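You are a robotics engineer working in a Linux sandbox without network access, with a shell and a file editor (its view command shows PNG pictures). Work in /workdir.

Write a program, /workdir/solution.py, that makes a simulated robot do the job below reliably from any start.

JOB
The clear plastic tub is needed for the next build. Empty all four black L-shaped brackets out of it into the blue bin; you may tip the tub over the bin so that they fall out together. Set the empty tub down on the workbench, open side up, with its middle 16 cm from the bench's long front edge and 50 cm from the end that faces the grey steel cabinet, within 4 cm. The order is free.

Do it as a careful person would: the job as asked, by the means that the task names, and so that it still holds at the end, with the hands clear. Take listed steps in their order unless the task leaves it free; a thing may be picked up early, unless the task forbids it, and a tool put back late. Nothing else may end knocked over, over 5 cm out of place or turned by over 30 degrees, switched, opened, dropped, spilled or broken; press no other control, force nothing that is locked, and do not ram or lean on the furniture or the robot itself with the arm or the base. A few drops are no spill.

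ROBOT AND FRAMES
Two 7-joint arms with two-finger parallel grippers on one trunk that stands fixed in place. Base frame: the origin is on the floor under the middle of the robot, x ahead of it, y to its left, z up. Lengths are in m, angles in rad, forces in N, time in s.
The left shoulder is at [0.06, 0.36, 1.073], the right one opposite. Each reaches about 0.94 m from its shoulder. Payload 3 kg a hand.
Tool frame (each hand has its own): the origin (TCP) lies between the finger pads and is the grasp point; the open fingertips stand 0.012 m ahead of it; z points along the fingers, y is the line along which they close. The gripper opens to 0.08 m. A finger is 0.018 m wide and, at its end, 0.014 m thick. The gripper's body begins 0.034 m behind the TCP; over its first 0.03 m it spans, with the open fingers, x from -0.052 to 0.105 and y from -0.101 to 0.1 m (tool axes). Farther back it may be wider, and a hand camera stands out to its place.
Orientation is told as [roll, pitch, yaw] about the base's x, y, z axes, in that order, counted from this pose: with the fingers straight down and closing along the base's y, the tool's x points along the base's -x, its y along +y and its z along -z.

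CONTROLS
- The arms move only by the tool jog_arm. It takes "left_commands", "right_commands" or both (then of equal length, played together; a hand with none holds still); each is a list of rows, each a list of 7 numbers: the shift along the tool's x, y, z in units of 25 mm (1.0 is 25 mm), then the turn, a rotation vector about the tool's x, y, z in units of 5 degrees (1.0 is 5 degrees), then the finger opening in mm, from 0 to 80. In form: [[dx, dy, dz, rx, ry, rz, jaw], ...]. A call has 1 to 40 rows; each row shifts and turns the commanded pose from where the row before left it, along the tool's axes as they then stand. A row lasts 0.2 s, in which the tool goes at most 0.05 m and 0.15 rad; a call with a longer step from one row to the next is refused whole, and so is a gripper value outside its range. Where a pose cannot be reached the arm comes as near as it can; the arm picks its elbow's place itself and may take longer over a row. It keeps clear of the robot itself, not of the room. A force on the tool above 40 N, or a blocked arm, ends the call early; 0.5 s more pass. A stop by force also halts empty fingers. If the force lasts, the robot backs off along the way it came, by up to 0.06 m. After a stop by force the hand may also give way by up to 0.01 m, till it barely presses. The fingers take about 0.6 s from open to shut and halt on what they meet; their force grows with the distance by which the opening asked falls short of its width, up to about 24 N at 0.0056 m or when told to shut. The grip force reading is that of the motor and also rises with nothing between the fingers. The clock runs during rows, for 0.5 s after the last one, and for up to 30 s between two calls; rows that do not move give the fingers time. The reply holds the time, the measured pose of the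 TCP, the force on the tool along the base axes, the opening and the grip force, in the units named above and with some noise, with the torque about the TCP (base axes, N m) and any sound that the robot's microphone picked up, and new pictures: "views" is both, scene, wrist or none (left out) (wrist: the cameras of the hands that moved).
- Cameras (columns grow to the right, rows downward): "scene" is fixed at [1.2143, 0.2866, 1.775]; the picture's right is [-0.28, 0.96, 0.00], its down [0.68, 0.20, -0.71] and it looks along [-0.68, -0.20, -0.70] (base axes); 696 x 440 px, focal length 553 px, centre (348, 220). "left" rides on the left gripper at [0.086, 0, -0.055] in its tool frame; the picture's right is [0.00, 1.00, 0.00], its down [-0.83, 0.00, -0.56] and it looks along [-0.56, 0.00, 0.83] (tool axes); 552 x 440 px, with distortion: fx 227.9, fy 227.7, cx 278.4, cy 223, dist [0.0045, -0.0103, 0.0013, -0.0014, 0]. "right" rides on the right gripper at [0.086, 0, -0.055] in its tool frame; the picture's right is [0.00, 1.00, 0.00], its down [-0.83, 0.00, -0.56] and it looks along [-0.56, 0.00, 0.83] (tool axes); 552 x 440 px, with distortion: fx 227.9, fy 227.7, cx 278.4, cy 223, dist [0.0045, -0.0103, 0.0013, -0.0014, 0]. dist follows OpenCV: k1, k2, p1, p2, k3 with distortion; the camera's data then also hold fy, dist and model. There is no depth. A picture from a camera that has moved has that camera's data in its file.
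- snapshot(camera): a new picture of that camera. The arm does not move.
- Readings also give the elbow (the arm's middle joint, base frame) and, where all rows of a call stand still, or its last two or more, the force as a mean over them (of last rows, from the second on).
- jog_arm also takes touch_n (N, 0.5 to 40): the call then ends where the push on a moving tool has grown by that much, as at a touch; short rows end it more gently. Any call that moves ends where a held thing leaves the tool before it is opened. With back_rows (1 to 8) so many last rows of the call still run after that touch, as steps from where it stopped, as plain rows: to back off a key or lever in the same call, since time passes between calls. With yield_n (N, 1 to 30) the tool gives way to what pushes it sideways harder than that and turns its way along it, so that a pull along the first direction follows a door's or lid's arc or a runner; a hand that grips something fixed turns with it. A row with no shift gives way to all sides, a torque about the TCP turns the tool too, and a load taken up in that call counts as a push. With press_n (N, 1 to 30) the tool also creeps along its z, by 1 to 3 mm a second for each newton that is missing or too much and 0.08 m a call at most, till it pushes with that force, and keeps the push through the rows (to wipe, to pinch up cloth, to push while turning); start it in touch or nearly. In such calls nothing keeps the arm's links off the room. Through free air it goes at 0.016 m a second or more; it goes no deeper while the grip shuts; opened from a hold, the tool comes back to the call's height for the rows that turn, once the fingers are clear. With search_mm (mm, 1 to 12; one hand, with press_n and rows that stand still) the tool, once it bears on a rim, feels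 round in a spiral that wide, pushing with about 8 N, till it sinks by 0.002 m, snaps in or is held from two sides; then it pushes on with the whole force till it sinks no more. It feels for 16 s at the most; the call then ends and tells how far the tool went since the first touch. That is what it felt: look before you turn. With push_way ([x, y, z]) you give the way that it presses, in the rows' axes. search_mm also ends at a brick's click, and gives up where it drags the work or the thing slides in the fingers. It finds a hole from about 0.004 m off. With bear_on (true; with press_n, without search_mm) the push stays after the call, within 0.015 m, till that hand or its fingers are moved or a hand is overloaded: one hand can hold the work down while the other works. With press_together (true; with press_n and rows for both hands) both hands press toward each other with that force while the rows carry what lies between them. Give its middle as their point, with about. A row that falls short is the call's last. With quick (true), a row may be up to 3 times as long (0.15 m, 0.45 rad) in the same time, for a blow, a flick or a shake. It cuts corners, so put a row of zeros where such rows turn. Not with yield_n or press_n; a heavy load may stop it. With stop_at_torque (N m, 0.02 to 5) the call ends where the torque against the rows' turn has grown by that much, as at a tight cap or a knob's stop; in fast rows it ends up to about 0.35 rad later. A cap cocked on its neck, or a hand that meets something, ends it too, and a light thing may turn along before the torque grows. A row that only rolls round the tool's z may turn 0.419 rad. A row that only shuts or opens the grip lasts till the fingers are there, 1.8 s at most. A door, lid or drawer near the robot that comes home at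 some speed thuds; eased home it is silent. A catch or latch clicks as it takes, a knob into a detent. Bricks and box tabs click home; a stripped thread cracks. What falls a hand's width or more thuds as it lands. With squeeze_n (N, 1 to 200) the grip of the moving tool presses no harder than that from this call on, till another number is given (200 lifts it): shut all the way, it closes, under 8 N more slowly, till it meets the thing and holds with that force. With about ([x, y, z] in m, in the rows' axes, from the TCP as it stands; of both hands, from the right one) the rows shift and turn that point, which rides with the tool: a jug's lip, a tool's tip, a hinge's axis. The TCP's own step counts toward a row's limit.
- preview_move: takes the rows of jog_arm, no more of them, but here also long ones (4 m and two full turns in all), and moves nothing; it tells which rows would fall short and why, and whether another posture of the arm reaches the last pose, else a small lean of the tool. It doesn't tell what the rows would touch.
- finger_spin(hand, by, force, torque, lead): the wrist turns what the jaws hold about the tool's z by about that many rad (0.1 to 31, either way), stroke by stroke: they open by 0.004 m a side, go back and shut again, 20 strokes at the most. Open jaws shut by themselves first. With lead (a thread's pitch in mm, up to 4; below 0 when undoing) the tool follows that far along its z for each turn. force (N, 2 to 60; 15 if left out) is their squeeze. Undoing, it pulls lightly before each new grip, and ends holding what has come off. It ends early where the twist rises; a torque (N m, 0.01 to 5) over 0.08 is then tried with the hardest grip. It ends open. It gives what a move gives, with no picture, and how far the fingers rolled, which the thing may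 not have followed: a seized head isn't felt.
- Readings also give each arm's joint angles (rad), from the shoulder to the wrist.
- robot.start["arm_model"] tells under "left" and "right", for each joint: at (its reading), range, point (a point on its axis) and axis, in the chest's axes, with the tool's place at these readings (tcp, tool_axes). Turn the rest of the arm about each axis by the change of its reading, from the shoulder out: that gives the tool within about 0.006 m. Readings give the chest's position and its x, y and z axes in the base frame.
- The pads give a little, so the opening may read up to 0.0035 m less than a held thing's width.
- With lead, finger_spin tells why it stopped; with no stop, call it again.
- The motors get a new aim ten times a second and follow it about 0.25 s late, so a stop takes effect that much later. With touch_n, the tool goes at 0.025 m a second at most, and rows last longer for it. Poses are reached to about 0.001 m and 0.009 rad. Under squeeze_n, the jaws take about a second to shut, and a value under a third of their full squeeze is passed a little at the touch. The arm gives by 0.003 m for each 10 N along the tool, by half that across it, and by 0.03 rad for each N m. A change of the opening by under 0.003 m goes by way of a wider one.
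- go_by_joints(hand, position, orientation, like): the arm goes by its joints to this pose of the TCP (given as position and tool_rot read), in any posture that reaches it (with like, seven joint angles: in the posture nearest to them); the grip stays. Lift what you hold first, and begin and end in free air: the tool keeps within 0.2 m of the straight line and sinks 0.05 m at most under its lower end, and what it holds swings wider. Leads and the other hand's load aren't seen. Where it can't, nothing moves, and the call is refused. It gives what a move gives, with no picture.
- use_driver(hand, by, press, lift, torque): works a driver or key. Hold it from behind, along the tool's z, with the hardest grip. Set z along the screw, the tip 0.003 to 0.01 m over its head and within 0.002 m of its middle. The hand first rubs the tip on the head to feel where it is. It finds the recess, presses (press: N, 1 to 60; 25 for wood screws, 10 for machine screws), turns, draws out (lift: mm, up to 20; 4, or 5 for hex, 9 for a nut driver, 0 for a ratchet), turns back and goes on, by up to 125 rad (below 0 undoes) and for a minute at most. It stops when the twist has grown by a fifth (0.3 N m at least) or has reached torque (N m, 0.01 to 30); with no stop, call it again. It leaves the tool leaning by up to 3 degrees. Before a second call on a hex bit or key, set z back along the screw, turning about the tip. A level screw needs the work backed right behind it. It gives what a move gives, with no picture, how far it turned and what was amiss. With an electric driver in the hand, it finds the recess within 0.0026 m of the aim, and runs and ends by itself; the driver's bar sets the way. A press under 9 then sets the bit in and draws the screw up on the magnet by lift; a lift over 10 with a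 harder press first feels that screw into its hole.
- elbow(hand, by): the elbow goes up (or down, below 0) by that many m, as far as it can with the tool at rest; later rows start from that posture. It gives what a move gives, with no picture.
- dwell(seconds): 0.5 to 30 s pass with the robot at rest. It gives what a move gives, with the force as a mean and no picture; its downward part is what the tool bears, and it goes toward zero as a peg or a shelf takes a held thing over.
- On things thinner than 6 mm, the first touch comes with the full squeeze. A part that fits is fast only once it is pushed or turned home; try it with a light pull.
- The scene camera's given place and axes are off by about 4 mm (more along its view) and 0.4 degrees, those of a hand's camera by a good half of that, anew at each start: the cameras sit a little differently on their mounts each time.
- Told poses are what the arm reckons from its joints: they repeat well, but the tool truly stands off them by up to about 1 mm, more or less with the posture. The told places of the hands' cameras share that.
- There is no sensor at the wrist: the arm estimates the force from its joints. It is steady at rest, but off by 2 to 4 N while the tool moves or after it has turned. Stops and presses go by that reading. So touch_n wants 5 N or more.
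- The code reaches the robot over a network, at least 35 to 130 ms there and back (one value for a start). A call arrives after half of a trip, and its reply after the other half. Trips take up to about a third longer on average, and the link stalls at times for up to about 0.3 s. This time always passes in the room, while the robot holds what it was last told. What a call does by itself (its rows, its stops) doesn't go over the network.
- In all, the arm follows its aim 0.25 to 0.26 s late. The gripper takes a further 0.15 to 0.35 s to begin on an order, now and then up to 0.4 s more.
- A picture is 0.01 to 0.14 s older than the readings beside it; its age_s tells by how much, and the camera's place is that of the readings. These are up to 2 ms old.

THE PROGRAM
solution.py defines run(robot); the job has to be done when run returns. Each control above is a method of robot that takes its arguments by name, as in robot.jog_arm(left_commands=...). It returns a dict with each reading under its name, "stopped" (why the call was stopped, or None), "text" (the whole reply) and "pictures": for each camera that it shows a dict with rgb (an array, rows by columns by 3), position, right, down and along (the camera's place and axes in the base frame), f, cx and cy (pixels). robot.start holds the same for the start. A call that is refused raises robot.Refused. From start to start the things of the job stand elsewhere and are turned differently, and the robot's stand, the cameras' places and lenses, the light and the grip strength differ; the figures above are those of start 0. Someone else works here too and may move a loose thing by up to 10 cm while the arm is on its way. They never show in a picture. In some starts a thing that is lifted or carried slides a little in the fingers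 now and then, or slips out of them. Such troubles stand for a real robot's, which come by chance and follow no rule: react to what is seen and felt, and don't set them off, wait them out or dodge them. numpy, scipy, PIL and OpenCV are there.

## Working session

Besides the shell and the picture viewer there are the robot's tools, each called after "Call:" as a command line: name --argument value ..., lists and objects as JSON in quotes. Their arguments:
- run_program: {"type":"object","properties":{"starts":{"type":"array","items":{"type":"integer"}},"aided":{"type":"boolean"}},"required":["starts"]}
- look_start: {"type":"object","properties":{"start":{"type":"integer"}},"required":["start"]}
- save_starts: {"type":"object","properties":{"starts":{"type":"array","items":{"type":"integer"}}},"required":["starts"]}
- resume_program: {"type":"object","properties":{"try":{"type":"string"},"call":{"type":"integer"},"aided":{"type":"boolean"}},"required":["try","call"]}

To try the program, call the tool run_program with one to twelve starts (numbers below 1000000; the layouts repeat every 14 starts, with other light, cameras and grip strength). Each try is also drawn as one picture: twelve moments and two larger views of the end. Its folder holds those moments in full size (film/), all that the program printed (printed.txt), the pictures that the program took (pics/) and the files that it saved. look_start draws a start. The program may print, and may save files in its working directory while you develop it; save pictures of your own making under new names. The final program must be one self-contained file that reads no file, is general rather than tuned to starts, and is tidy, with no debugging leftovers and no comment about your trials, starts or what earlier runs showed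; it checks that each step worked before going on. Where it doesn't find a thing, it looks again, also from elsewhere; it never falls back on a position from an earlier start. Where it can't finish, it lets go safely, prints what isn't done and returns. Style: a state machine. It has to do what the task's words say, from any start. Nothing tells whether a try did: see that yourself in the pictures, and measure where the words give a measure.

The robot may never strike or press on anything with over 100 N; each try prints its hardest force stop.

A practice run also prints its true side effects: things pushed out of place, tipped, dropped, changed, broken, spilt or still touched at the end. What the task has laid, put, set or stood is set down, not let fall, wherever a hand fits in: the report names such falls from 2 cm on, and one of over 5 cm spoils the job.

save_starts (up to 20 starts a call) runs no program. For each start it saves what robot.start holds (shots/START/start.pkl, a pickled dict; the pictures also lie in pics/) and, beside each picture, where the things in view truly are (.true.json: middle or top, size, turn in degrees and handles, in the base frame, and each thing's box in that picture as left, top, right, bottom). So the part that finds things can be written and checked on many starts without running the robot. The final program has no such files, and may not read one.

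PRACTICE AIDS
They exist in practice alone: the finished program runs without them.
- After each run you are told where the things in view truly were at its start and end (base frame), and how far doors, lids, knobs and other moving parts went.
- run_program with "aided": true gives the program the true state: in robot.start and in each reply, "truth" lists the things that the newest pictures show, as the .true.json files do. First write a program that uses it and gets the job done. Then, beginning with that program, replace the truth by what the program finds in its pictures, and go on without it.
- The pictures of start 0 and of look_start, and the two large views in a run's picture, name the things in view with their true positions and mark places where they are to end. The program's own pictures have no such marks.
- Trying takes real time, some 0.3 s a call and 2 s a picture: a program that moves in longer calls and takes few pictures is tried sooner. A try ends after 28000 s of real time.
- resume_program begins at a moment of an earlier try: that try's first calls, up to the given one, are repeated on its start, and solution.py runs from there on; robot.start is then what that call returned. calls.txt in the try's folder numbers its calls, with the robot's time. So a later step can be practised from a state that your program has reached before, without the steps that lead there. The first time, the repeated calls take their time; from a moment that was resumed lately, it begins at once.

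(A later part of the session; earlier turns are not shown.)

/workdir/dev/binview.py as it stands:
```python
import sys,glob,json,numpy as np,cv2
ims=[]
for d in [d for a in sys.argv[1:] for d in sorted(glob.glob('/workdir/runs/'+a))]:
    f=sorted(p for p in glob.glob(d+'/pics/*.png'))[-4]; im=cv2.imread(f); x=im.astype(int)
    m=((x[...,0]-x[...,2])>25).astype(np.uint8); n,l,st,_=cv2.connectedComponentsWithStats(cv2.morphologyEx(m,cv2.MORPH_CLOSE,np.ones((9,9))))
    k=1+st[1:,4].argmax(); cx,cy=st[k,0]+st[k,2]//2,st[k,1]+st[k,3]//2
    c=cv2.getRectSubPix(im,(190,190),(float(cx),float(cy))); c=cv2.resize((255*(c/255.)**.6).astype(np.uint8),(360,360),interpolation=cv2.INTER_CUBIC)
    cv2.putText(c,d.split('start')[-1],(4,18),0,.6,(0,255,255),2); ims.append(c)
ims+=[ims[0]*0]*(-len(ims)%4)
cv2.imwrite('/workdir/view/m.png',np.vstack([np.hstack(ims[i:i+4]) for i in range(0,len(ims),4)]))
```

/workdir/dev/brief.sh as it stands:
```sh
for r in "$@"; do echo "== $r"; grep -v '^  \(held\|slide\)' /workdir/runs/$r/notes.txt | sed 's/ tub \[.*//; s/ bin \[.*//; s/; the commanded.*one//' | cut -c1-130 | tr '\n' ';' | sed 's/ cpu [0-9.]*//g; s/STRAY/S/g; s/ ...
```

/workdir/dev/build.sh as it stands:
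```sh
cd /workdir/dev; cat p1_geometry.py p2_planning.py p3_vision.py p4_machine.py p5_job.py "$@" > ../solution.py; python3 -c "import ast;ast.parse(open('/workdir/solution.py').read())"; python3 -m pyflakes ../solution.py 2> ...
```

Call:
run_program --starts '[155,144,157,151]' --aided true

```text
start 155: the program ran to its end; ended at 128 s after 71 calls; force stops 0; side effects: none; picture: runs/048_start155/film.png
truly, at the start (base frame, m): short camera bracket middle [0.733, 0.275, 0.917], turned 19.0 degrees; parts bin middle [0.829, -0.018, 0.962], turned 2.0 degrees; long camera bracket middle [0.809, 0.301, 0.917], turned 19.0 degrees; tiny camera bracket middle [0.792, 0.35, 0.917], turned 19.0 degrees; medium camera bracket middle [0.717, 0.325, 0.917], turned 19.0 degrees; clear parts tub middle [0.763, 0.312, 0.926], turned 19.0 degrees; workbench front strip top [0.74, 0.07, 0.9], turned -90.0 degrees
truly, at the end (base frame, m): short camera bracket middle [0.845, 0.036, 0.917], turned 10.0 degrees; parts bin middle [0.829, -0.018, 0.962], turned 2.0 degrees; long camera bracket middle [0.811, -0.083, 0.919], turned -54.0 degrees; tiny camera bracket middle [0.777, 0.011, 0.919], turned 166.0 degrees; medium camera bracket middle [0.817, 0.071, 0.917], turned -16.0 degrees; clear parts tub middle [0.758, -0.268, 0.926], turned 0.0 degrees; workbench front strip top [0.74, 0.07, 0.9], turned -90.0 degrees
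truly, parts that move: bench scale tare button slides from 0 (shut) to 2 (open) mm: -0 at the start, -0 to -0 on the way, -0 at the end; shrink sleeve slides from -12 (shut) to 76 (open) mm: -0 at the start, -0 to -0 on the way, -0 at the end

start 144: the program ran to its end; ended at 153 s after 82 calls; force stops 0; side effects: none; picture: runs/048_start144/film.png
truly, at the start (base frame, m): short camera bracket middle [0.681, 0.244, 0.917], turned 99.0 degrees; parts bin middle [0.728, 0.074, 0.962], turned 90.0 degrees; long camera bracket middle [0.669, 0.323, 0.917], turned 99.0 degrees; tiny camera bracket middle [0.617, 0.315, 0.917], turned 99.0 degrees; medium camera bracket middle [0.629, 0.236, 0.917], turned 99.0 degrees; clear parts tub middle [0.65, 0.28, 0.926], turned 99.0 degrees; workbench front strip top [0.69, 0.07, 0.9], turned -90.0 degrees
truly, at the end (base frame, m): short camera bracket middle [0.714, 0.041, 0.92], turned -170.0 degrees; parts bin middle [0.728, 0.074, 0.962], turned 89.0 degrees; long camera bracket middle [0.647, 0.079, 0.917], turned 74.0 degrees; tiny camera bracket middle [0.711, 0.048, 0.917], turned 33.0 degrees; medium camera bracket middle [0.768, 0.082, 0.913], turned -150.0 degrees; clear parts tub middle [0.701, -0.27, 0.926], turned 90.0 degrees; workbench front strip top [0.69, 0.07, 0.9], turned -90.0 degrees
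truly, parts that move: bench scale tare button slides from 0 (shut) to 2 (open) mm: -0 at the start, -0 to -0 on the way, -0 at the end; shrink sleeve slides from -12 (shut) to 76 (open) mm: -0 at the start, -0 to -0 on the way, -0 at the end; outer jig screw turns from 0 (shut) to 612 (open) degrees: 0 at the start, 0 to 0 on the way, 0 at the end

start 157: the program ran to its end; ended at 162 s after 89 calls; force stops 0; side effects: none; picture: runs/048_start157/film.png
truly, at the start (base frame, m): short camera bracket middle [0.608, 0.321, 0.917], turned -91.0 degrees; parts bin middle [0.634, -0.026, 0.962], turned 14.0 degrees; long camera bracket middle [0.608, 0.241, 0.917], turned -90.0 degrees; tiny camera bracket middle [0.66, 0.241, 0.917], turned -91.0 degrees; medium camera bracket middle [0.66, 0.321, 0.917], turned -90.0 degrees; clear parts tub middle [0.633, 0.281, 0.926], turned -90.0 degrees; workbench front strip top [0.64, 0.02, 0.9], turned -90.0 degrees
truly, at the end (base frame, m): short camera bracket middle [0.67, 0.032, 0.919], turned 105.0 degrees; parts bin middle [0.634, -0.026, 0.962], turned 14.0 degrees; long camera bracket middle [0.601, -0.022, 0.917], turned 84.0 degrees; tiny camera bracket middle [0.571, 0.013, 0.917], turned 106.0 degrees; medium camera bracket middle [0.636, -0.022, 0.922], turned -135.0 degrees; clear parts tub middle [0.658, -0.319, 0.926], turned -180.0 degrees; workbench front strip top [0.64, 0.02, 0.9], turned -90.0 degrees
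truly, parts that move: bench scale tare button slides from 0 (shut) to 2 (open) mm: -0 at the start, -0 to -0 on the way, -0 at the end; shrink sleeve slides from -12 (shut) to 76 (open) mm: -0 at the start, -0 to -0 on the way, -0 at the end

start 151: the program ran to its end; ended at 166 s after 90 calls; force stops 0; side effects: none; picture: runs/048_start151/film.png
truly, at the start (base frame, m): short camera bracket middle [0.619, 0.169, 0.917], turned 15.0 degrees; parts bin middle [0.658, -0.03, 0.962], turned 111.0 degrees; long camera bracket middle [0.696, 0.189, 0.917], turned 15.0 degrees; tiny camera bracket middle [0.683, 0.239, 0.917], turned 15.0 degrees; medium camera bracket middle [0.606, 0.219, 0.917], turned 15.0 degrees; clear parts tub middle [0.651, 0.203, 0.926], turned 15.0 degrees; workbench front strip top [0.64, 0.07, 0.9], turned -90.0 degrees
truly, at the end (base frame, m): short camera bracket middle [0.721, 0.003, 0.919], turned 67.0 degrees; parts bin middle [0.658, -0.029, 0.962], turned 111.0 degrees; tiny camera bracket middle [0.659, -0.08, 0.913], turned 108.0 degrees; medium camera bracket middle [0.693, -0.025, 0.917], turned 173.0 degrees; clear parts tub middle [0.654, -0.272, 0.926], turned 149.0 degrees; workbench front strip top [0.64, 0.07, 0.9], turned -90.0 degrees
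truly, parts that move: bench scale tare button slides from 0 (shut) to 2 (open) mm: -0 at the start, -0 to -0 on the way, -0 at the end; near jig screw turns from 0 (shut) to 612 (open) degrees: 0 at the start, 0 to 0 on the way, 0 at the end; shrink sleeve slides from -12 (shut) to 76 (open) mm: -0 at the start, -0 to -0 on the way, -0 at the end
```

```bash
cd /workdir/dev; sh brief.sh 048_start155 048_start144 048_start157 048_start151; grep -h 'slide\|held' ../runs/048_start155/notes.txt ../runs/048_start157/notes.txt | cut -c1-140; python3 binview.py '048_*'
```

```text
== 048_start155
find_bench r t 8.4 goal [0. 4.];survey l t 20.5 ;reach l t 26.0 ;take l t 35.0 ;carry l t 41.4 ;pour l t 48.8 ;carry l t 52.5 ;pour l t 68.4 ;put_down l t 84.6 ;reach r t 94.8 ;take r t 103.5 ;put_down r t 116.1 ;inspect r t 128.3 ;finish r t 128.3 ;Done: the tub is emptied into the bin and stands at its place; no bracket shows on the bench.;END True troubles 0 t 128.3;
== 048_start144
find_bench r t 9.0 goal [-6. -0.];survey r t 30.7 ;reach l t 40.8 ;take l t 50.2 ;carry l t 54.0 ;pour l t 70.3 ;put_down l t 85.0 ;reach r t 95.1 ;take r t 97.3 ;Trouble: the tub has moved;recover r t 100.4 ;survey r t 103.2 ;reach r t 108.6 ;take r t 118.0 ;put_down r t 131.3 ;inspect r t 152.5 ;finish r t 152.5 ;Done: the tub is emptied into the bin and stands at its place; no bracket shows on the bench.;END True troubles 1 t 152.5;
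== 048_start157
find_bench r t 8.6 goal [-1. 2.];survey l t 21.5 ;reach l t 28.0 ;take l t 37.3 ;carry l t 43.9 ;pour l t 51.4 ;carry l t 55.3 ;pour l t 71.5 ;put_down l t 85.7 ;reach r t 98.5 ;take r t 108.5 ; !! STOP put_down None ['heard: thud'] t 114.9 w 0.0 [0.5611, -0.3179, 1.1142];put_down r t 114.9 ;Trouble: the right hand lost its hold;recover r t 117.8 ;survey r t 120.5 ;reach r t 125.8 ;take r t 135.2 ;put_down r t 148.5 ;inspect r t 161.8 ;finish r t 161.8 ;Done: the tub is emptied into the bin and stands at its place; no bracket shows on the bench.;END True troubles 1 t 161.8;
== 048_start151
find_bench r t 8.7 goal [-0. 2.];survey l t 20.7 ;reach l t 26.2 ; !! STOP take None ['heard: thud'] t 35.6 w 0.0028 [0.5552, 0.1785, 1.1139];take l t 35.6 ;carry l t 39.4 ;pour l t 55.8 ;put_down l t 70.5 ;reach l t 74.2 ;take l t 83.4 ;put_down l t 98.9 ;inspect r t 117.5 SS;look_at_strays l t 122.9 S; !! STOP fetch None ['heard: thud'] t 144.2 w 0.0508 [0.6607, -0.0282, 1.0493];fetch l t 145.4 S;survey r t 153.7 ;inspect r t 166.3 ;finish r t 166.3 ;Done: the tub is emptied into the bin and stands at its place; no bracket shows on the bench.;END True troubles 0 t 166.3;
  held take 32.7 0.0028 0.929 off(tool,mm) [ 1. -2.  1.] tilt 0 exp 0
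  held carry 35.0 0.0028 1.114 off(tool,mm) [ 1. -2.  2.] tilt 2 exp 0
  slide 0.3 0.40400000000000025
  held carry 41.4 0.0028 1.113 off(tool,mm) [ 2. -2.  2.] tilt 2 exp 0
  slide 0.6 0.40400000000000025
  held carry 48.8 0.0028 1.114 off(tool,mm) [ 1. -2.  2.] tilt 2 exp 0
  slide 0.3 0.40400000000000025
  held carry 52.5 0.0028 1.114 off(tool,mm) [ 2. -2.  3.] tilt 2 exp 0
  slide 0.3 0.40400000000000025
  held pour 56.6 0.0024 1.222 off(tool,mm) [ 1. -2.  3.] tilt 64 exp 63
  held pour 68.4 0.0028 1.115 off(tool,mm) [ 2. -3.  2.] tilt 1 exp 0
  held take 101.2 0.0028 0.929 off(tool,mm) [-1. -3.  1.] tilt 0 exp 0
  held take 34.9 0.003 0.93 off(tool,mm) [-0. -1.  1.] tilt 0 exp 0
  held carry 37.3 0.003 1.113 off(tool,mm) [-0. -2.  1.] tilt 1 exp 0
  slide 0.0 0.4800000000000003
  held carry 43.9 0.003 1.116 off(tool,mm) [-0. -3.  2.] tilt 1 exp 0
  slide 0.0 0.4800000000000003
  held carry 51.4 0.003 1.114 off(tool,mm) [-0. -2.  1.] tilt 2 exp 0
  slide 0.3 0.4800000000000003
  held carry 55.3 0.003 1.114 off(tool,mm) [-0. -2.  1.] tilt 1 exp 0
  slide 0.0 0.4800000000000003
  held pour 59.4 0.0026 1.221 off(tool,mm) [-0. -3.  1.] tilt 63 exp 62
  held pour 71.5 0.003 1.116 off(tool,mm) [-1. -3.  2.] tilt 2 exp 0
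  held take 106.1 0.003 0.929 off(tool,mm) [1. 3. 1.] tilt 0 exp 0
  held take 132.8 0.003 0.928 off(tool,mm) [ 2. -2.  1.] tilt 0 exp 1
```

View /workdir/view/m.png

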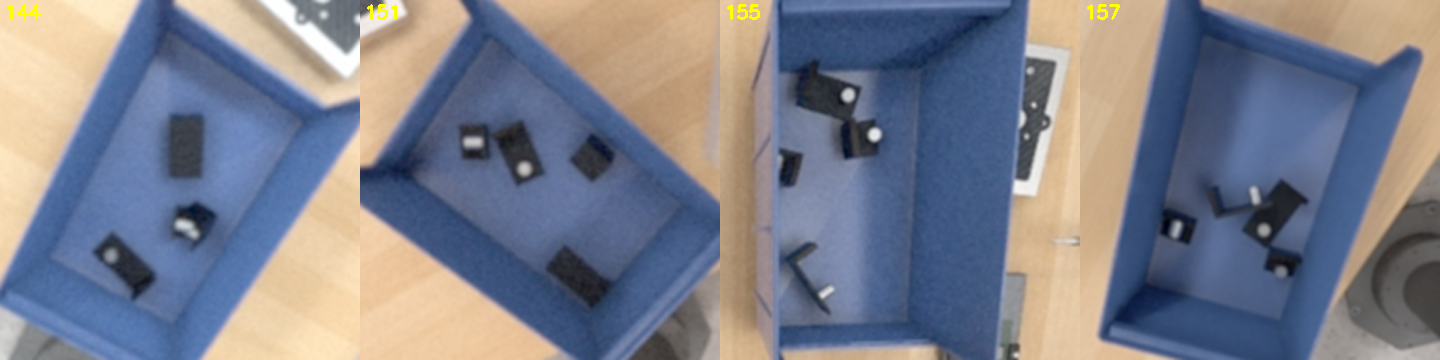

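```bash
cd /workdir/dev; cat ../runs/048_start151/notes.txt | cut -c1-150; cat ../runs/048_start151/calls.txt | sed -n 18,40p | cut -c1-160
```

```text
find_bench r t 8.7 cpu 0.1 loaded  goal [-0.  2.]
survey l t 20.7 cpu 1.3 loaded  tub [ 1. -0.] -0 bin [2. 1.] 1
reach l t 26.2 cpu 0.5 loaded  tub [ 0. -0.] -0 bin [2. 1.] 1
  held take 33.2 0.0025 0.929 off(tool,mm) [ 1. -3.  0.] tilt 0 exp 0
  !! STOP take None ['heard: thud'] t 35.6 w 0.0028 [0.5552, 0.1785, 1.1139]
take l t 35.6 cpu 0.1 loaded  bin [2. 1.] 1 [-0.098  0.     0.029] 0.0028
  held carry 35.6 0.0028 1.114 off(tool,mm) [ 1. -2.  6.] tilt 2 exp 0
  slide 3.4 0.3760000000000002
  held carry 39.4 0.0025 1.118 off(tool,mm) [ 0. -3.  6.] tilt 1 exp 1
  slide 3.4 0.3760000000000002
carry l t 39.4 cpu 0.2 loaded  bin [2. 1.] 1
  held pour 43.5 0.0025 1.223 off(tool,mm) [ 1. -4.  5.] tilt 63 exp 62
  held pour 55.8 0.0025 1.118 off(tool,mm) [ 1. -3.  6.] tilt 1 exp 0
pour l t 55.8 cpu 0.6   bin [2. 0.] 1
put_down l t 70.5 cpu 0.5   tub [ 1. -1.] -0 bin [2. 0.] 1
reach l t 74.2 cpu 0.1   tub [ 2. -1.] -0 bin [2. 0.] 1
  held take 81.1 0.003 0.931 off(tool,mm) [  4.   2. -13.] tilt 8 exp 1
take l t 83.4 cpu 0.1   bin [2. 0.] 1 [0.098 0.    0.029] 0.0025
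put_down l t 98.9 cpu 0.1   tub [-1. -0.] 0 bin [2. 0.] 1
inspect r t 117.5 cpu 2.1  STRAYSTRAY tub [ 1. -1.] 0 bin [2. 0.] 1
look_at_strays l t 122.9 cpu 0.7  STRAY tub [ 1. -1.] 0 bin [2. 0.] 1
  !! STOP fetch None ['heard: thud'] t 144.2 w 0.0508 [0.6607, -0.0282, 1.0493]
fetch l t 145.4 cpu 0.0  STRAY tub [ 1. -1.] 0 bin [2. 0.] 1
survey r t 153.7 cpu 1.3   tub [1. 1.] 0 bin [ 2. -1.] 1
inspect r t 166.3 cpu 2.0   tub [1. 0.] 0 bin [ 2. -1.] 1
finish r t 166.3 cpu 0.0   tub [1. 0.] 0 bin [ 2. -1.] 1
Done: the tub is emptied into the bin and stands at its place; no bracket shows on the bench.
END True troubles 0 t 166.3
18 33.2 s jog_arm
19 33.3 s snapshot
20 35.6 s jog_arm
21 35.7 s snapshot
22 36.0 s preview_move
23 39.4 s jog_arm
24 39.5 s snapshot
25 43.5 s jog_arm
26 43.6 s snapshot
27 51.0 s jog_arm
28 51.1 s preview_move
29 55.8 s jog_arm
30 55.9 s snapshot
31 56.9 s preview_move
32 60.3 s jog_arm
33 62.0 s jog_arm
34 64.7 s jog_arm
35 65.9 s jog_arm
36 67.1 s jog_arm
37 68.5 s jog_arm
38 70.5 s jog_arm
39 70.6 s snapshot
40 70.8 s preview_move
```

View /workdir/runs/048_start151/film.png

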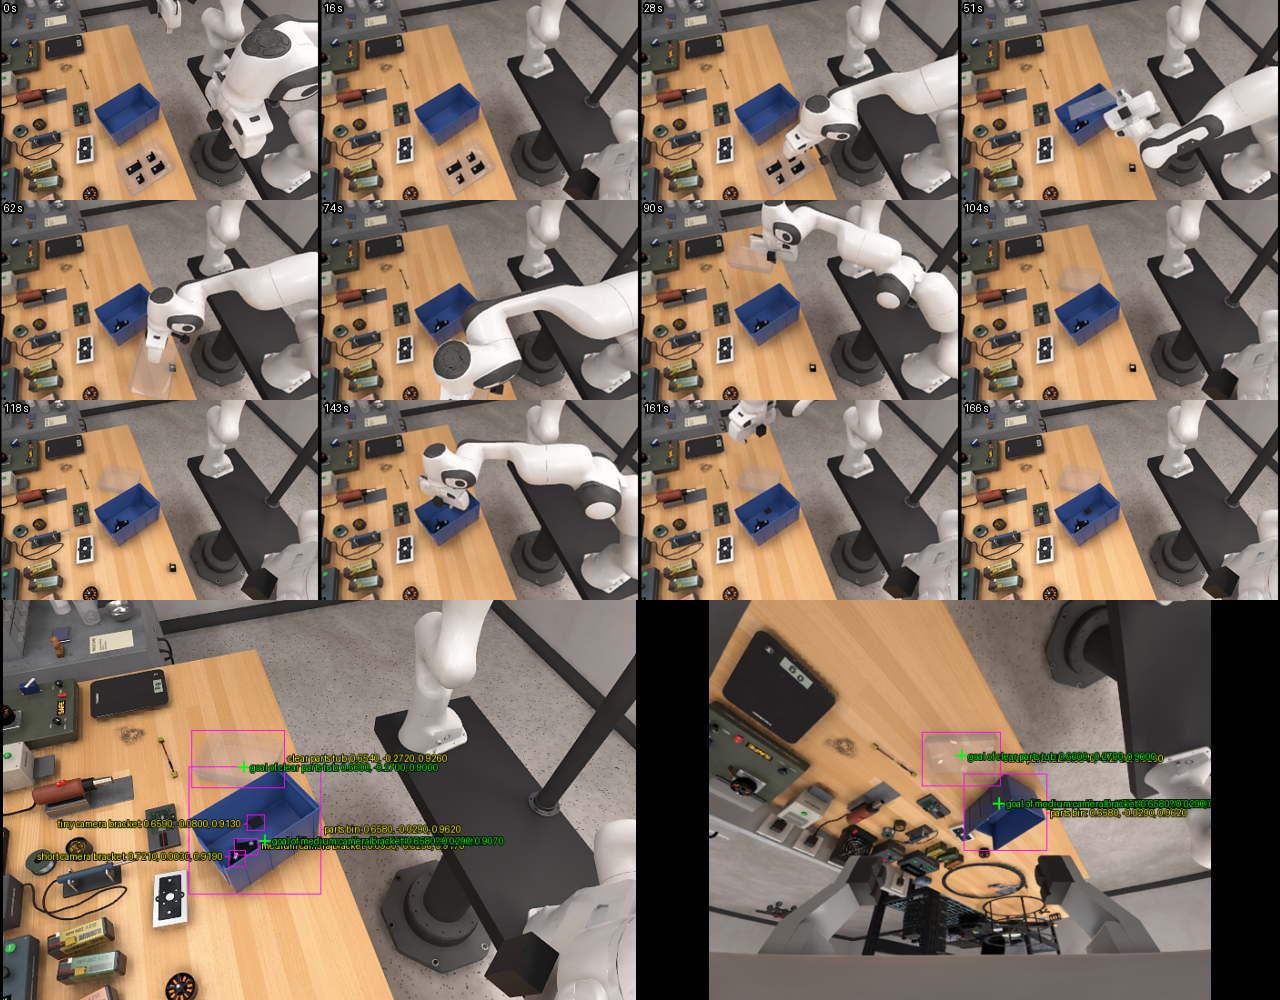

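```bash
cd /workdir/dev; OMP_NUM_THREADS=1 timeout 500 python3 fake.py 0 3 2 2>&1 | tail -3; sh build.sh; awk 'length>120' ../solution.py; grep -n 'open(\|pickle\|truth\|import' ../solution.py; cp ../solution.py bak/solution_v6.py; for i in 1_geometry 2_planning 3_vision 4_machine 5_job; do cp p$i.py bak/p${i}_v6.py; done
```

```text
((8, 2, 3), True, 2, (0.009, 0.92, 0, False), 0.004, ' l[0.66 0.22] moved r[ 0.71 -0.28]')
((13, 2, 3), True, 2, (0.009, 0.9, 0, False), 0.005, ' l[ 0.63 -0.2 ] moved r[ 0.71 -0.28]')
42/42 takes Counter({2: 36, 1: 4, 3: 2}) err 0.009
1356 ../solution.py
7:from collections import namedtuple
9:import cv2
10:import numpy as np
11:from scipy import ndimage
12:from scipy.spatial.transform import Rotation
```

Call:
run_program --starts '[160,161,162,163,164,165,166,167,168,169,170,171]'

```text
start 160: the program ran to its end; ended at 86 s after 47 calls; force stops 0; side effects: none; picture: runs/049_start160/film.png
truly, at the start (base frame, m): short camera bracket middle [0.696, 0.297, 0.917], turned 2.0 degrees; parts bin middle [0.684, 0.015, 0.962], turned 63.0 degrees; long camera bracket middle [0.776, 0.3, 0.917], turned 2.0 degrees; tiny camera bracket middle [0.774, 0.352, 0.917], turned 2.0 degrees; medium camera bracket middle [0.694, 0.349, 0.917], turned 2.0 degrees; clear parts tub middle [0.735, 0.324, 0.926], turned 2.0 degrees; workbench front strip top [0.69, 0.12, 0.9], turned -90.0 degrees
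truly, at the end (base frame, m): short camera bracket middle [0.692, 0.049, 0.919], turned 179.0 degrees; parts bin middle [0.684, 0.015, 0.962], turned 63.0 degrees; long camera bracket middle [0.693, 0.014, 0.919], turned -4.0 degrees; tiny camera bracket middle [0.668, -0.034, 0.916], turned 165.0 degrees; medium camera bracket middle [0.614, 0.012, 0.917], turned 65.0 degrees; clear parts tub middle [0.704, -0.218, 0.926], turned -15.0 degrees; workbench front strip top [0.69, 0.12, 0.9], turned -90.0 degrees
truly, parts that move: bench scale tare button slides from 0 (shut) to 2 (open) mm: -0 at the start, -0 to -0 on the way, -0 at the end; near jig screw turns from 0 (shut) to 612 (open) degrees: 0 at the start, 0 to 0 on the way, 0 at the end; shrink sleeve slides from -12 (shut) to 76 (open) mm: -0 at the start, -0 to -0 on the way, -0 at the end
Done: the tub is emptied into the bin and stands at its place; no bracket shows on the bench.

start 161: the program ran to its end; ended at 128 s after 66 calls; force stops 0; side effects: none; picture: runs/049_start161/film.png
truly, at the start (base frame, m): short camera bracket middle [0.666, 0.307, 0.917], turned -54.0 degrees; parts bin middle [0.75, 0.01, 0.962], turned -100.0 degrees; long camera bracket middle [0.714, 0.243, 0.917], turned -54.0 degrees; tiny camera bracket middle [0.755, 0.274, 0.917], turned -54.0 degrees; medium camera bracket middle [0.708, 0.338, 0.917], turned -54.0 degrees; clear parts tub middle [0.71, 0.29, 0.926], turned -54.0 degrees; workbench front strip top [0.74, 0.12, 0.9], turned -90.0 degrees
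truly, at the end (base frame, m): short camera bracket middle [0.824, 0.03, 0.919], turned 56.0 degrees; parts bin middle [0.75, 0.01, 0.962], turned -100.0 degrees; long camera bracket middle [0.706, -0.014, 0.919], turned 150.0 degrees; tiny camera bracket middle [0.765, 0.004, 0.916], turned -42.0 degrees; medium camera bracket middle [0.797, -0.037, 0.917], turned 122.0 degrees; clear parts tub middle [0.757, -0.221, 0.926], turned 0.0 degrees; workbench front strip top [0.74, 0.12, 0.9], turned -90.0 degrees
truly, parts that move: bench scale tare button slides from 0 (shut) to 2 (open) mm: -0 at the start, -0 to -0 on the way, -0 at the end; shrink sleeve slides from -12 (shut) to 76 (open) mm: -0 at the start, -0 to -0 on the way, -0 at the end
Done: the tub is emptied into the bin and stands at its place; no bracket shows on the bench.

start 162: the program ran to its end; ended at 114 s after 64 calls; force stops 0; side effects: none; picture: runs/049_start162/film.png
truly, at the start (base frame, m): short camera bracket middle [0.719, 0.304, 0.917], turned -148.0 degrees; parts bin middle [0.696, -0.007, 0.962], turned 119.0 degrees; long camera bracket middle [0.651, 0.262, 0.917], turned -148.0 degrees; tiny camera bracket middle [0.678, 0.218, 0.917], turned -148.0 degrees; medium camera bracket middle [0.746, 0.26, 0.917], turned -148.0 degrees; clear parts tub middle [0.698, 0.262, 0.926], turned -148.0 degrees; workbench front strip top [0.69, 0.07, 0.9], turned -90.0 degrees
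truly, at the end (base frame, m): short camera bracket middle [0.664, -0.02, 0.917], turned -36.0 degrees; parts bin middle [0.696, -0.007, 0.962], turned 119.0 degrees; long camera bracket middle [0.769, 0.048, 0.919], turned -3.0 degrees; tiny camera bracket middle [0.632, 0.008, 0.916], turned -50.0 degrees; medium camera bracket middle [0.692, -0.055, 0.913], turned 25.0 degrees; clear parts tub middle [0.706, -0.262, 0.926], turned 180.0 degrees; workbench front strip top [0.69, 0.07, 0.9], turned -90.0 degrees
truly, parts that move: bench scale tare button slides from 0 (shut) to 2 (open) mm: -0 at the start, -0 to -0 on the way, -0 at the end; shrink sleeve slides from -12 (shut) to 76 (open) mm: -0 at the start, -0 to -0 on the way, -0 at the end
Done: the tub is emptied into the bin and stands at its place; no bracket shows on the bench.

start 163: the program ran to its end; ended at 112 s after 64 calls; force stops 0; side effects: none; picture: runs/049_start163/film.png
truly, at the start (base frame, m): short camera bracket middle [0.825, 0.246, 0.917], turned 86.0 degrees; parts bin middle [0.824, -0.029, 0.962], turned -7.0 degrees; long camera bracket middle [0.831, 0.326, 0.917], turned 86.0 degrees; tiny camera bracket middle [0.779, 0.33, 0.917], turned 86.0 degrees; medium camera bracket middle [0.773, 0.25, 0.917], turned 86.0 degrees; clear parts tub middle [0.803, 0.288, 0.926], turned 86.0 degrees; workbench front strip top [0.74, 0.07, 0.9], turned -90.0 degrees
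truly, at the end (base frame, m): short camera bracket middle [0.859, 0.037, 0.923], turned 49.0 degrees; parts bin middle [0.824, -0.029, 0.962], turned -7.0 degrees; long camera bracket middle [0.789, 0.018, 0.934], turned 171.0 degrees; medium camera bracket middle [0.87, 0.026, 0.917], turned 140.0 degrees; clear parts tub middle [0.755, -0.271, 0.926], turned 0.0 degrees; workbench front strip top [0.74, 0.07, 0.9], turned -90.0 degrees
truly, parts that move: bench scale tare button slides from 0 (shut) to 2 (open) mm: -0 at the start, -0 to -0 on the way, -0 at the end; shrink sleeve slides from -12 (shut) to 76 (open) mm: -0 at the start, -0 to -0 on the way, -0 at the end
Done: the tub is emptied into the bin and stands at its place; no bracket shows on the bench.

start 164: the program ran to its end; ended at 124 s after 66 calls; force stops 0; side effects: none; picture: runs/049_start164/film.png
truly, at the start (base frame, m): short camera bracket middle [0.624, 0.292, 0.917], turned 38.0 degrees; parts bin middle [0.649, 0.014, 0.962], turned -78.0 degrees; long camera bracket middle [0.687, 0.341, 0.917], turned 38.0 degrees; tiny camera bracket middle [0.655, 0.382, 0.917], turned 38.0 degrees; medium camera bracket middle [0.592, 0.333, 0.917], turned 38.0 degrees; clear parts tub middle [0.64, 0.336, 0.926], turned 38.0 degrees; workbench front strip top [0.69, 0.07, 0.9], turned -90.0 degrees
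truly, at the end (base frame, m): short camera bracket middle [0.598, 0.019, 0.919], turned 56.0 degrees; parts bin middle [0.649, 0.014, 0.962], turned -78.0 degrees; long camera bracket middle [0.742, 0.016, 0.917], turned -83.0 degrees; tiny camera bracket middle [0.694, 0.037, 0.916], turned 50.0 degrees; medium camera bracket middle [0.586, 0.045, 0.919], turned 34.0 degrees; clear parts tub middle [0.71, -0.273, 0.926], turned 0.0 degrees; workbench front strip top [0.69, 0.07, 0.9], turned -90.0 degrees
truly, parts that move: bench scale tare button slides from 0 (shut) to 2 (open) mm: -0 at the start, -0 to -0 on the way, -0 at the end; shrink sleeve slides from -12 (shut) to 76 (open) mm: -0 at the start, -0 to -0 on the way, -0 at the end
Done: the tub is emptied into the bin and stands at its place; no bracket shows on the bench.

start 165: the program ran to its end; ended at 117 s after 65 calls; force stops 0; side effects: none; picture: runs/049_start165/film.png
truly, at the start (base frame, m): short camera bracket middle [0.619, 0.169, 0.917], turned 15.0 degrees; parts bin middle [0.658, -0.03, 0.962], turned 111.0 degrees; long camera bracket middle [0.696, 0.189, 0.917], turned 15.0 degrees; tiny camera bracket middle [0.683, 0.239, 0.917], turned 15.0 degrees; medium camera bracket middle [0.605, 0.219, 0.917], turned 15.0 degrees; clear parts tub middle [0.651, 0.203, 0.926], turned 15.0 degrees; workbench front strip top [0.64, 0.07, 0.9], turned -90.0 degrees
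truly, at the end (base frame, m): short camera bracket middle [0.675, 0.036, 0.919], turned 116.0 degrees; parts bin middle [0.658, -0.03, 0.962], turned 111.0 degrees; long camera bracket middle [0.751, -0.018, 0.934], turned 94.0 degrees; tiny camera bracket middle [0.646, -0.023, 0.916], turned -145.0 degrees; medium camera bracket middle [0.592, -0.055, 0.913], turned -24.0 degrees; clear parts tub middle [0.646, -0.262, 0.926], turned 45.0 degrees; workbench front strip top [0.64, 0.07, 0.9], turned -90.0 degrees
truly, parts that move: bench scale tare button slides from 0 (shut) to 2 (open) mm: -0 at the start, -0 to -0 on the way, -0 at the end; near jig screw turns from 0 (shut) to 612 (open) degrees: 0 at the start, 0 to 0 on the way, 0 at the end; shrink sleeve slides from -12 (shut) to 76 (open) mm: -0 at the start, -0 to -0 on the way, -0 at the end
Done: the tub is emptied into the bin and stands at its place; no bracket shows on the bench.

start 166: the program ran to its end; ended at 114 s after 64 calls; force stops 0; side effects: none; picture: runs/049_start166/film.png
truly, at the start (base frame, m): short camera bracket middle [0.723, 0.231, 0.917], turned 36.0 degrees; parts bin middle [0.791, -0.03, 0.962], turned -93.0 degrees; long camera bracket middle [0.787, 0.278, 0.917], turned 36.0 degrees; tiny camera bracket middle [0.756, 0.32, 0.917], turned 36.0 degrees; medium camera bracket middle [0.692, 0.273, 0.917], turned 36.0 degrees; clear parts tub middle [0.74, 0.275, 0.926], turned 36.0 degrees; workbench front strip top [0.74, 0.07, 0.9], turned -90.0 degrees
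truly, at the end (base frame, m): short camera bracket middle [0.842, 0.01, 0.915], turned 6.0 degrees; parts bin middle [0.791, -0.03, 0.962], turned -93.0 degrees; long camera bracket middle [0.864, -0.024, 0.917], turned -78.0 degrees; tiny camera bracket middle [0.798, 0.024, 0.916], turned -14.0 degrees; medium camera bracket middle [0.773, -0.009, 0.929], turned 50.0 degrees; clear parts tub middle [0.758, -0.269, 0.926], turned 0.0 degrees; workbench front strip top [0.74, 0.07, 0.9], turned -90.0 degrees
truly, parts that move: bench scale tare button slides from 0 (shut) to 2 (open) mm: -0 at the start, -0 to -0 on the way, -0 at the end; shrink sleeve slides from -12 (shut) to 76 (open) mm: -0 at the start, -0 to -0 on the way, -0 at the end
Done: the tub is emptied into the bin and stands at its place; no bracket shows on the bench.

start 167: the program ran to its end; ended at 200 s after 106 calls; force stops 0; side effects: none; picture: runs/049_start167/film.png
truly, at the start (base frame, m): short camera bracket middle [0.664, 0.328, 0.917], turned -163.0 degrees; parts bin middle [0.718, 0.005, 0.962], turned 167.0 degrees; long camera bracket middle [0.587, 0.304, 0.917], turned -163.0 degrees; tiny camera bracket middle [0.603, 0.255, 0.917], turned -163.0 degrees; medium camera bracket middle [0.679, 0.278, 0.917], turned -163.0 degrees; clear parts tub middle [0.633, 0.292, 0.926], turned -163.0 degrees; workbench front strip top [0.69, 0.07, 0.9], turned -90.0 degrees
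truly, at the end (base frame, m): short camera bracket middle [0.749, -0.056, 0.917], turned -4.0 degrees; parts bin middle [0.718, 0.005, 0.962], turned 167.0 degrees; long camera bracket middle [0.761, 0.054, 0.917], turned 67.0 degrees; tiny camera bracket middle [0.699, -0.079, 0.915], turned 161.0 degrees; medium camera bracket middle [0.673, 0.003, 0.919], turned -76.0 degrees; clear parts tub middle [0.702, -0.272, 0.926], turned 180.0 degrees; workbench front strip top [0.69, 0.07, 0.9], turned -90.0 degrees
truly, parts that move: bench scale tare button slides from 0 (shut) to 2 (open) mm: -0 at the start, -0 to -0 on the way, -0 at the end; shrink sleeve slides from -12 (shut) to 76 (open) mm: -0 at the start, -0 to -0 on the way, -0 at the end; near jig screw turns from 0 (shut) to 612 (open) degrees: 0 at the start, 0 to 0 on the way, 0 at the end
Trouble: the tub has moved
Done: the tub is emptied into the bin and stands at its place; no bracket shows on the bench.

start 168: the program ran to its end; ended at 118 s after 66 calls; force stops 0; side effects: none; picture: runs/049_start168/film.png
truly, at the start (base frame, m): short camera bracket middle [0.692, 0.337, 0.917], turned -140.0 degrees; parts bin middle [0.713, 0.057, 0.962], turned 78.0 degrees; long camera bracket middle [0.631, 0.285, 0.917], turned -140.0 degrees; tiny camera bracket middle [0.665, 0.245, 0.917], turned -140.0 degrees; medium camera bracket middle [0.726, 0.297, 0.917], turned -140.0 degrees; clear parts tub middle [0.678, 0.292, 0.926], turned -140.0 degrees; workbench front strip top [0.69, 0.07, 0.9], turned -90.0 degrees
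truly, at the end (base frame, m): short camera bracket middle [0.73, 0.044, 0.915], turned 32.0 degrees; parts bin middle [0.713, 0.057, 0.962], turned 78.0 degrees; long camera bracket middle [0.646, 0.117, 0.917], turned -14.0 degrees; tiny camera bracket middle [0.665, 0.059, 0.916], turned -13.0 degrees; medium camera bracket middle [0.706, 0.076, 0.919], turned -123.0 degrees; clear parts tub middle [0.707, -0.272, 0.926], turned -105.0 degrees; workbench front strip top [0.69, 0.07, 0.9], turned -90.0 degrees
truly, parts that move: bench scale tare button slides from 0 (shut) to 2 (open) mm: -0 at the start, -0 to -0 on the way, -0 at the end; shrink sleeve slides from -12 (shut) to 76 (open) mm: -0 at the start, -0 to -0 on the way, -0 at the end; outer jig screw turns from 0 (shut) to 612 (open) degrees: 0 at the start, 0 to 0 on the way, 0 at the end
Done: the tub is emptied into the bin and stands at its place; no bracket shows on the bench.

start 169: the program ran to its end; ended at 124 s after 64 calls; force stops 0; side effects: none; picture: runs/049_start169/film.png
truly, at the start (base frame, m): short camera bracket middle [0.733, 0.275, 0.917], turned 19.0 degrees; parts bin middle [0.829, -0.018, 0.962], turned 2.0 degrees; long camera bracket middle [0.809, 0.301, 0.917], turned 19.0 degrees; tiny camera bracket middle [0.792, 0.35, 0.917], turned 19.0 degrees; medium camera bracket middle [0.717, 0.325, 0.917], turned 19.0 degrees; clear parts tub middle [0.763, 0.312, 0.926], turned 19.0 degrees; workbench front strip top [0.74, 0.07, 0.9], turned -90.0 degrees
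truly, at the end (base frame, m): short camera bracket middle [0.786, -0.089, 0.913], turned -16.0 degrees; parts bin middle [0.829, -0.018, 0.962], turned 2.0 degrees; long camera bracket middle [0.841, -0.024, 0.917], turned 83.0 degrees; tiny camera bracket middle [0.812, 0.037, 0.919], turned -8.0 degrees; medium camera bracket middle [0.796, 0.008, 0.917], turned -45.0 degrees; clear parts tub middle [0.754, -0.267, 0.926], turned -90.0 degrees; workbench front strip top [0.74, 0.07, 0.9], turned -90.0 degrees
truly, parts that move: bench scale tare button slides from 0 (shut) to 2 (open) mm: -0 at the start, -0 to -0 on the way, -0 at the end; shrink sleeve slides from -12 (shut) to 76 (open) mm: -0 at the start, -0 to -0 on the way, -0 at the end
Done: the tub is emptied into the bin and stands at its place; no bracket shows on the bench.

start 170: the program ran to its end; ended at 119 s after 64 calls; force stops 0; side effects: none; picture: runs/049_start170/film.png
truly, at the start (base frame, m): short camera bracket middle [0.669, 0.294, 0.917], turned -82.0 degrees; parts bin middle [0.686, -0.05, 0.962], turned -96.0 degrees; long camera bracket middle [0.681, 0.215, 0.917], turned -82.0 degrees; tiny camera bracket middle [0.733, 0.222, 0.917], turned -82.0 degrees; medium camera bracket middle [0.721, 0.301, 0.917], turned -82.0 degrees; clear parts tub middle [0.7, 0.258, 0.926], turned -82.0 degrees; workbench front strip top [0.64, 0.07, 0.9], turned -90.0 degrees
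truly, at the end (base frame, m): short camera bracket middle [0.678, -0.039, 0.919], turned 132.0 degrees; parts bin middle [0.686, -0.05, 0.962], turned -96.0 degrees; long camera bracket middle [0.746, -0.022, 0.912], turned 119.0 degrees; tiny camera bracket middle [0.604, -0.005, 0.915], turned 60.0 degrees; medium camera bracket middle [0.645, -0.072, 0.917], turned 83.0 degrees; clear parts tub middle [0.651, -0.269, 0.926], turned 165.0 degrees; workbench front strip top [0.64, 0.07, 0.9], turned -90.0 degrees
truly, parts that move: bench scale tare button slides from 0 (shut) to 2 (open) mm: -0 at the start, -0 to -0 on the way, -0 at the end; near jig screw turns from 0 (shut) to 612 (open) degrees: 0 at the start, 0 to 0 on the way, 0 at the end; outer jig screw turns from 0 (shut) to 612 (open) degrees: 0 at the start, 0 to 0 on the way, 0 at the end; shrink sleeve slides from -12 (shut) to 76 (open) mm: -0 at the start, -0 to -0 on the way, -0 at the end
Done: the tub is emptied into the bin and stands at its place; no bracket shows on the bench.

start 171: the program ran to its end; ended at 121 s after 64 calls; force stops 0; side effects: none; picture: runs/049_start171/film.png
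truly, at the start (base frame, m): short camera bracket middle [0.608, 0.321, 0.917], turned -91.0 degrees; parts bin middle [0.634, -0.026, 0.962], turned 14.0 degrees; long camera bracket middle [0.608, 0.241, 0.917], turned -90.0 degrees; tiny camera bracket middle [0.66, 0.241, 0.917], turned -91.0 degrees; medium camera bracket middle [0.66, 0.321, 0.917], turned -90.0 degrees; clear parts tub middle [0.633, 0.281, 0.926], turned -90.0 degrees; workbench front strip top [0.64, 0.02, 0.9], turned -90.0 degrees
truly, at the end (base frame, m): short camera bracket middle [0.651, 0.018, 0.919], turned 32.0 degrees; parts bin middle [0.633, -0.026, 0.962], turned 14.0 degrees; long camera bracket middle [0.601, 0.046, 0.917], turned -180.0 degrees; tiny camera bracket middle [0.646, -0.112, 0.916], turned -156.0 degrees; medium camera bracket middle [0.607, -0.029, 0.917], turned -74.0 degrees; clear parts tub middle [0.659, -0.315, 0.926], turned 180.0 degrees; workbench front strip top [0.64, 0.02, 0.9], turned -90.0 degrees
truly, parts that move: bench scale tare button slides from 0 (shut) to 2 (open) mm: -0 at the start, -0 to -0 on the way, -0 at the end; shrink sleeve slides from -12 (shut) to 76 (open) mm: -0 at the start, -0 to -0 on the way, -0 at the end
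Done: the tub is emptied into the bin and stands at its place; no bracket shows on the bench.
```

```bash
cd /workdir/dev; cmp ../solution.py bak/solution_v6.py && echo same; python3 binview.py '049_*'; cat ../runs/049_start167/calls.txt | awk '{printf "%s:%s:%s ", $1,$2,substr($4,1,4)}'
```

```text
same
1:3.8:jog_ 2:3.9:prev 3:8.5:jog_ 4:8.5:snap 5:15.6:jog_ 6:15.7:prev 7:20.4:jog_ 8:20.4:snap 9:20.5:snap 10:25.0:jog_ 11:25.1:prev 12:29.6:jog_ 13:29.7:snap 14:29.8:snap 15:35.9:jog_ 16:35.9:prev 17:36.0:snap 18:39.5:jog_ 19:39.6:snap 20:41.4:jog_ 21:41.4:snap 22:44.6:jog_ 23:44.7:snap 24:45.9:jog_ 25:45.9:snap 26:48.1:jog_ 27:48.1:snap 28:48.4:prev 29:51.9:jog_ 30:52.0:snap 31:56.0:jog_ 32:56.0:snap 33:63.2:jog_ 34:63.3:prev 35:67.5:jog_ 36:67.5:snap 37:68.3:prev 38:71.7:jog_ 39:73.3:jog_ 40:77.4:jog_ 41:78.8:jog_ 42:80.9:jog_ 43:81.0:snap 44:84.9:jog_ 45:84.9:prev 46:91.8:jog_ 47:91.9:snap 48:94.4:jog_ 49:94.5:snap 50:96.7:jog_ 51:102.2:jog_ 52:102.3:prev 53:107.1:jog_ 54:107.2:snap 55:107.2:snap 56:108.0:prev 57:112.6:jog_ 58:112.7:snap 59:114.0:prev 60:120.1:jog_ 61:120.2:snap 62:122.1:jog_ 63:122.1:snap 64:125.3:jog_ 65:125.4:snap 66:126.8:jog_ 67:126.8:snap 68:129.0:jog_ 69:129.4:prev 70:135.6:jog_ 71:137.4:jog_ 72:141.6:jog_ 73:143.0:jog_ 74:145.2:jog_ 75:145.2:snap 76:150.8:jog_ 77:150.8:prev 78:154.2:jog_ 79:154.2:snap 80:156.0:jog_ 81:156.1:snap 82:159.3:jog_ 83:159.3:snap 84:160.9:jog_ 85:161.0:snap 86:163.2:jog_ 87:163.2:prev 88:166.6:jog_ 89:168.4:jog_ 90:172.1:jog_ 91:173.2:jog_ 92:174.4:jog_ 93:175.7:jog_ 94:177.9:jog_ 95:177.9:snap 96:181.7:jog_ 97:181.8:prev 98:186.5:jog_ 99:186.6:snap 100:192.0:jog_ 101:192.1:prev 102:194.6:jog_ 103:194.7:snap 104:194.8:snap 105:199.8:jog_ 106:199.9:snap 
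```

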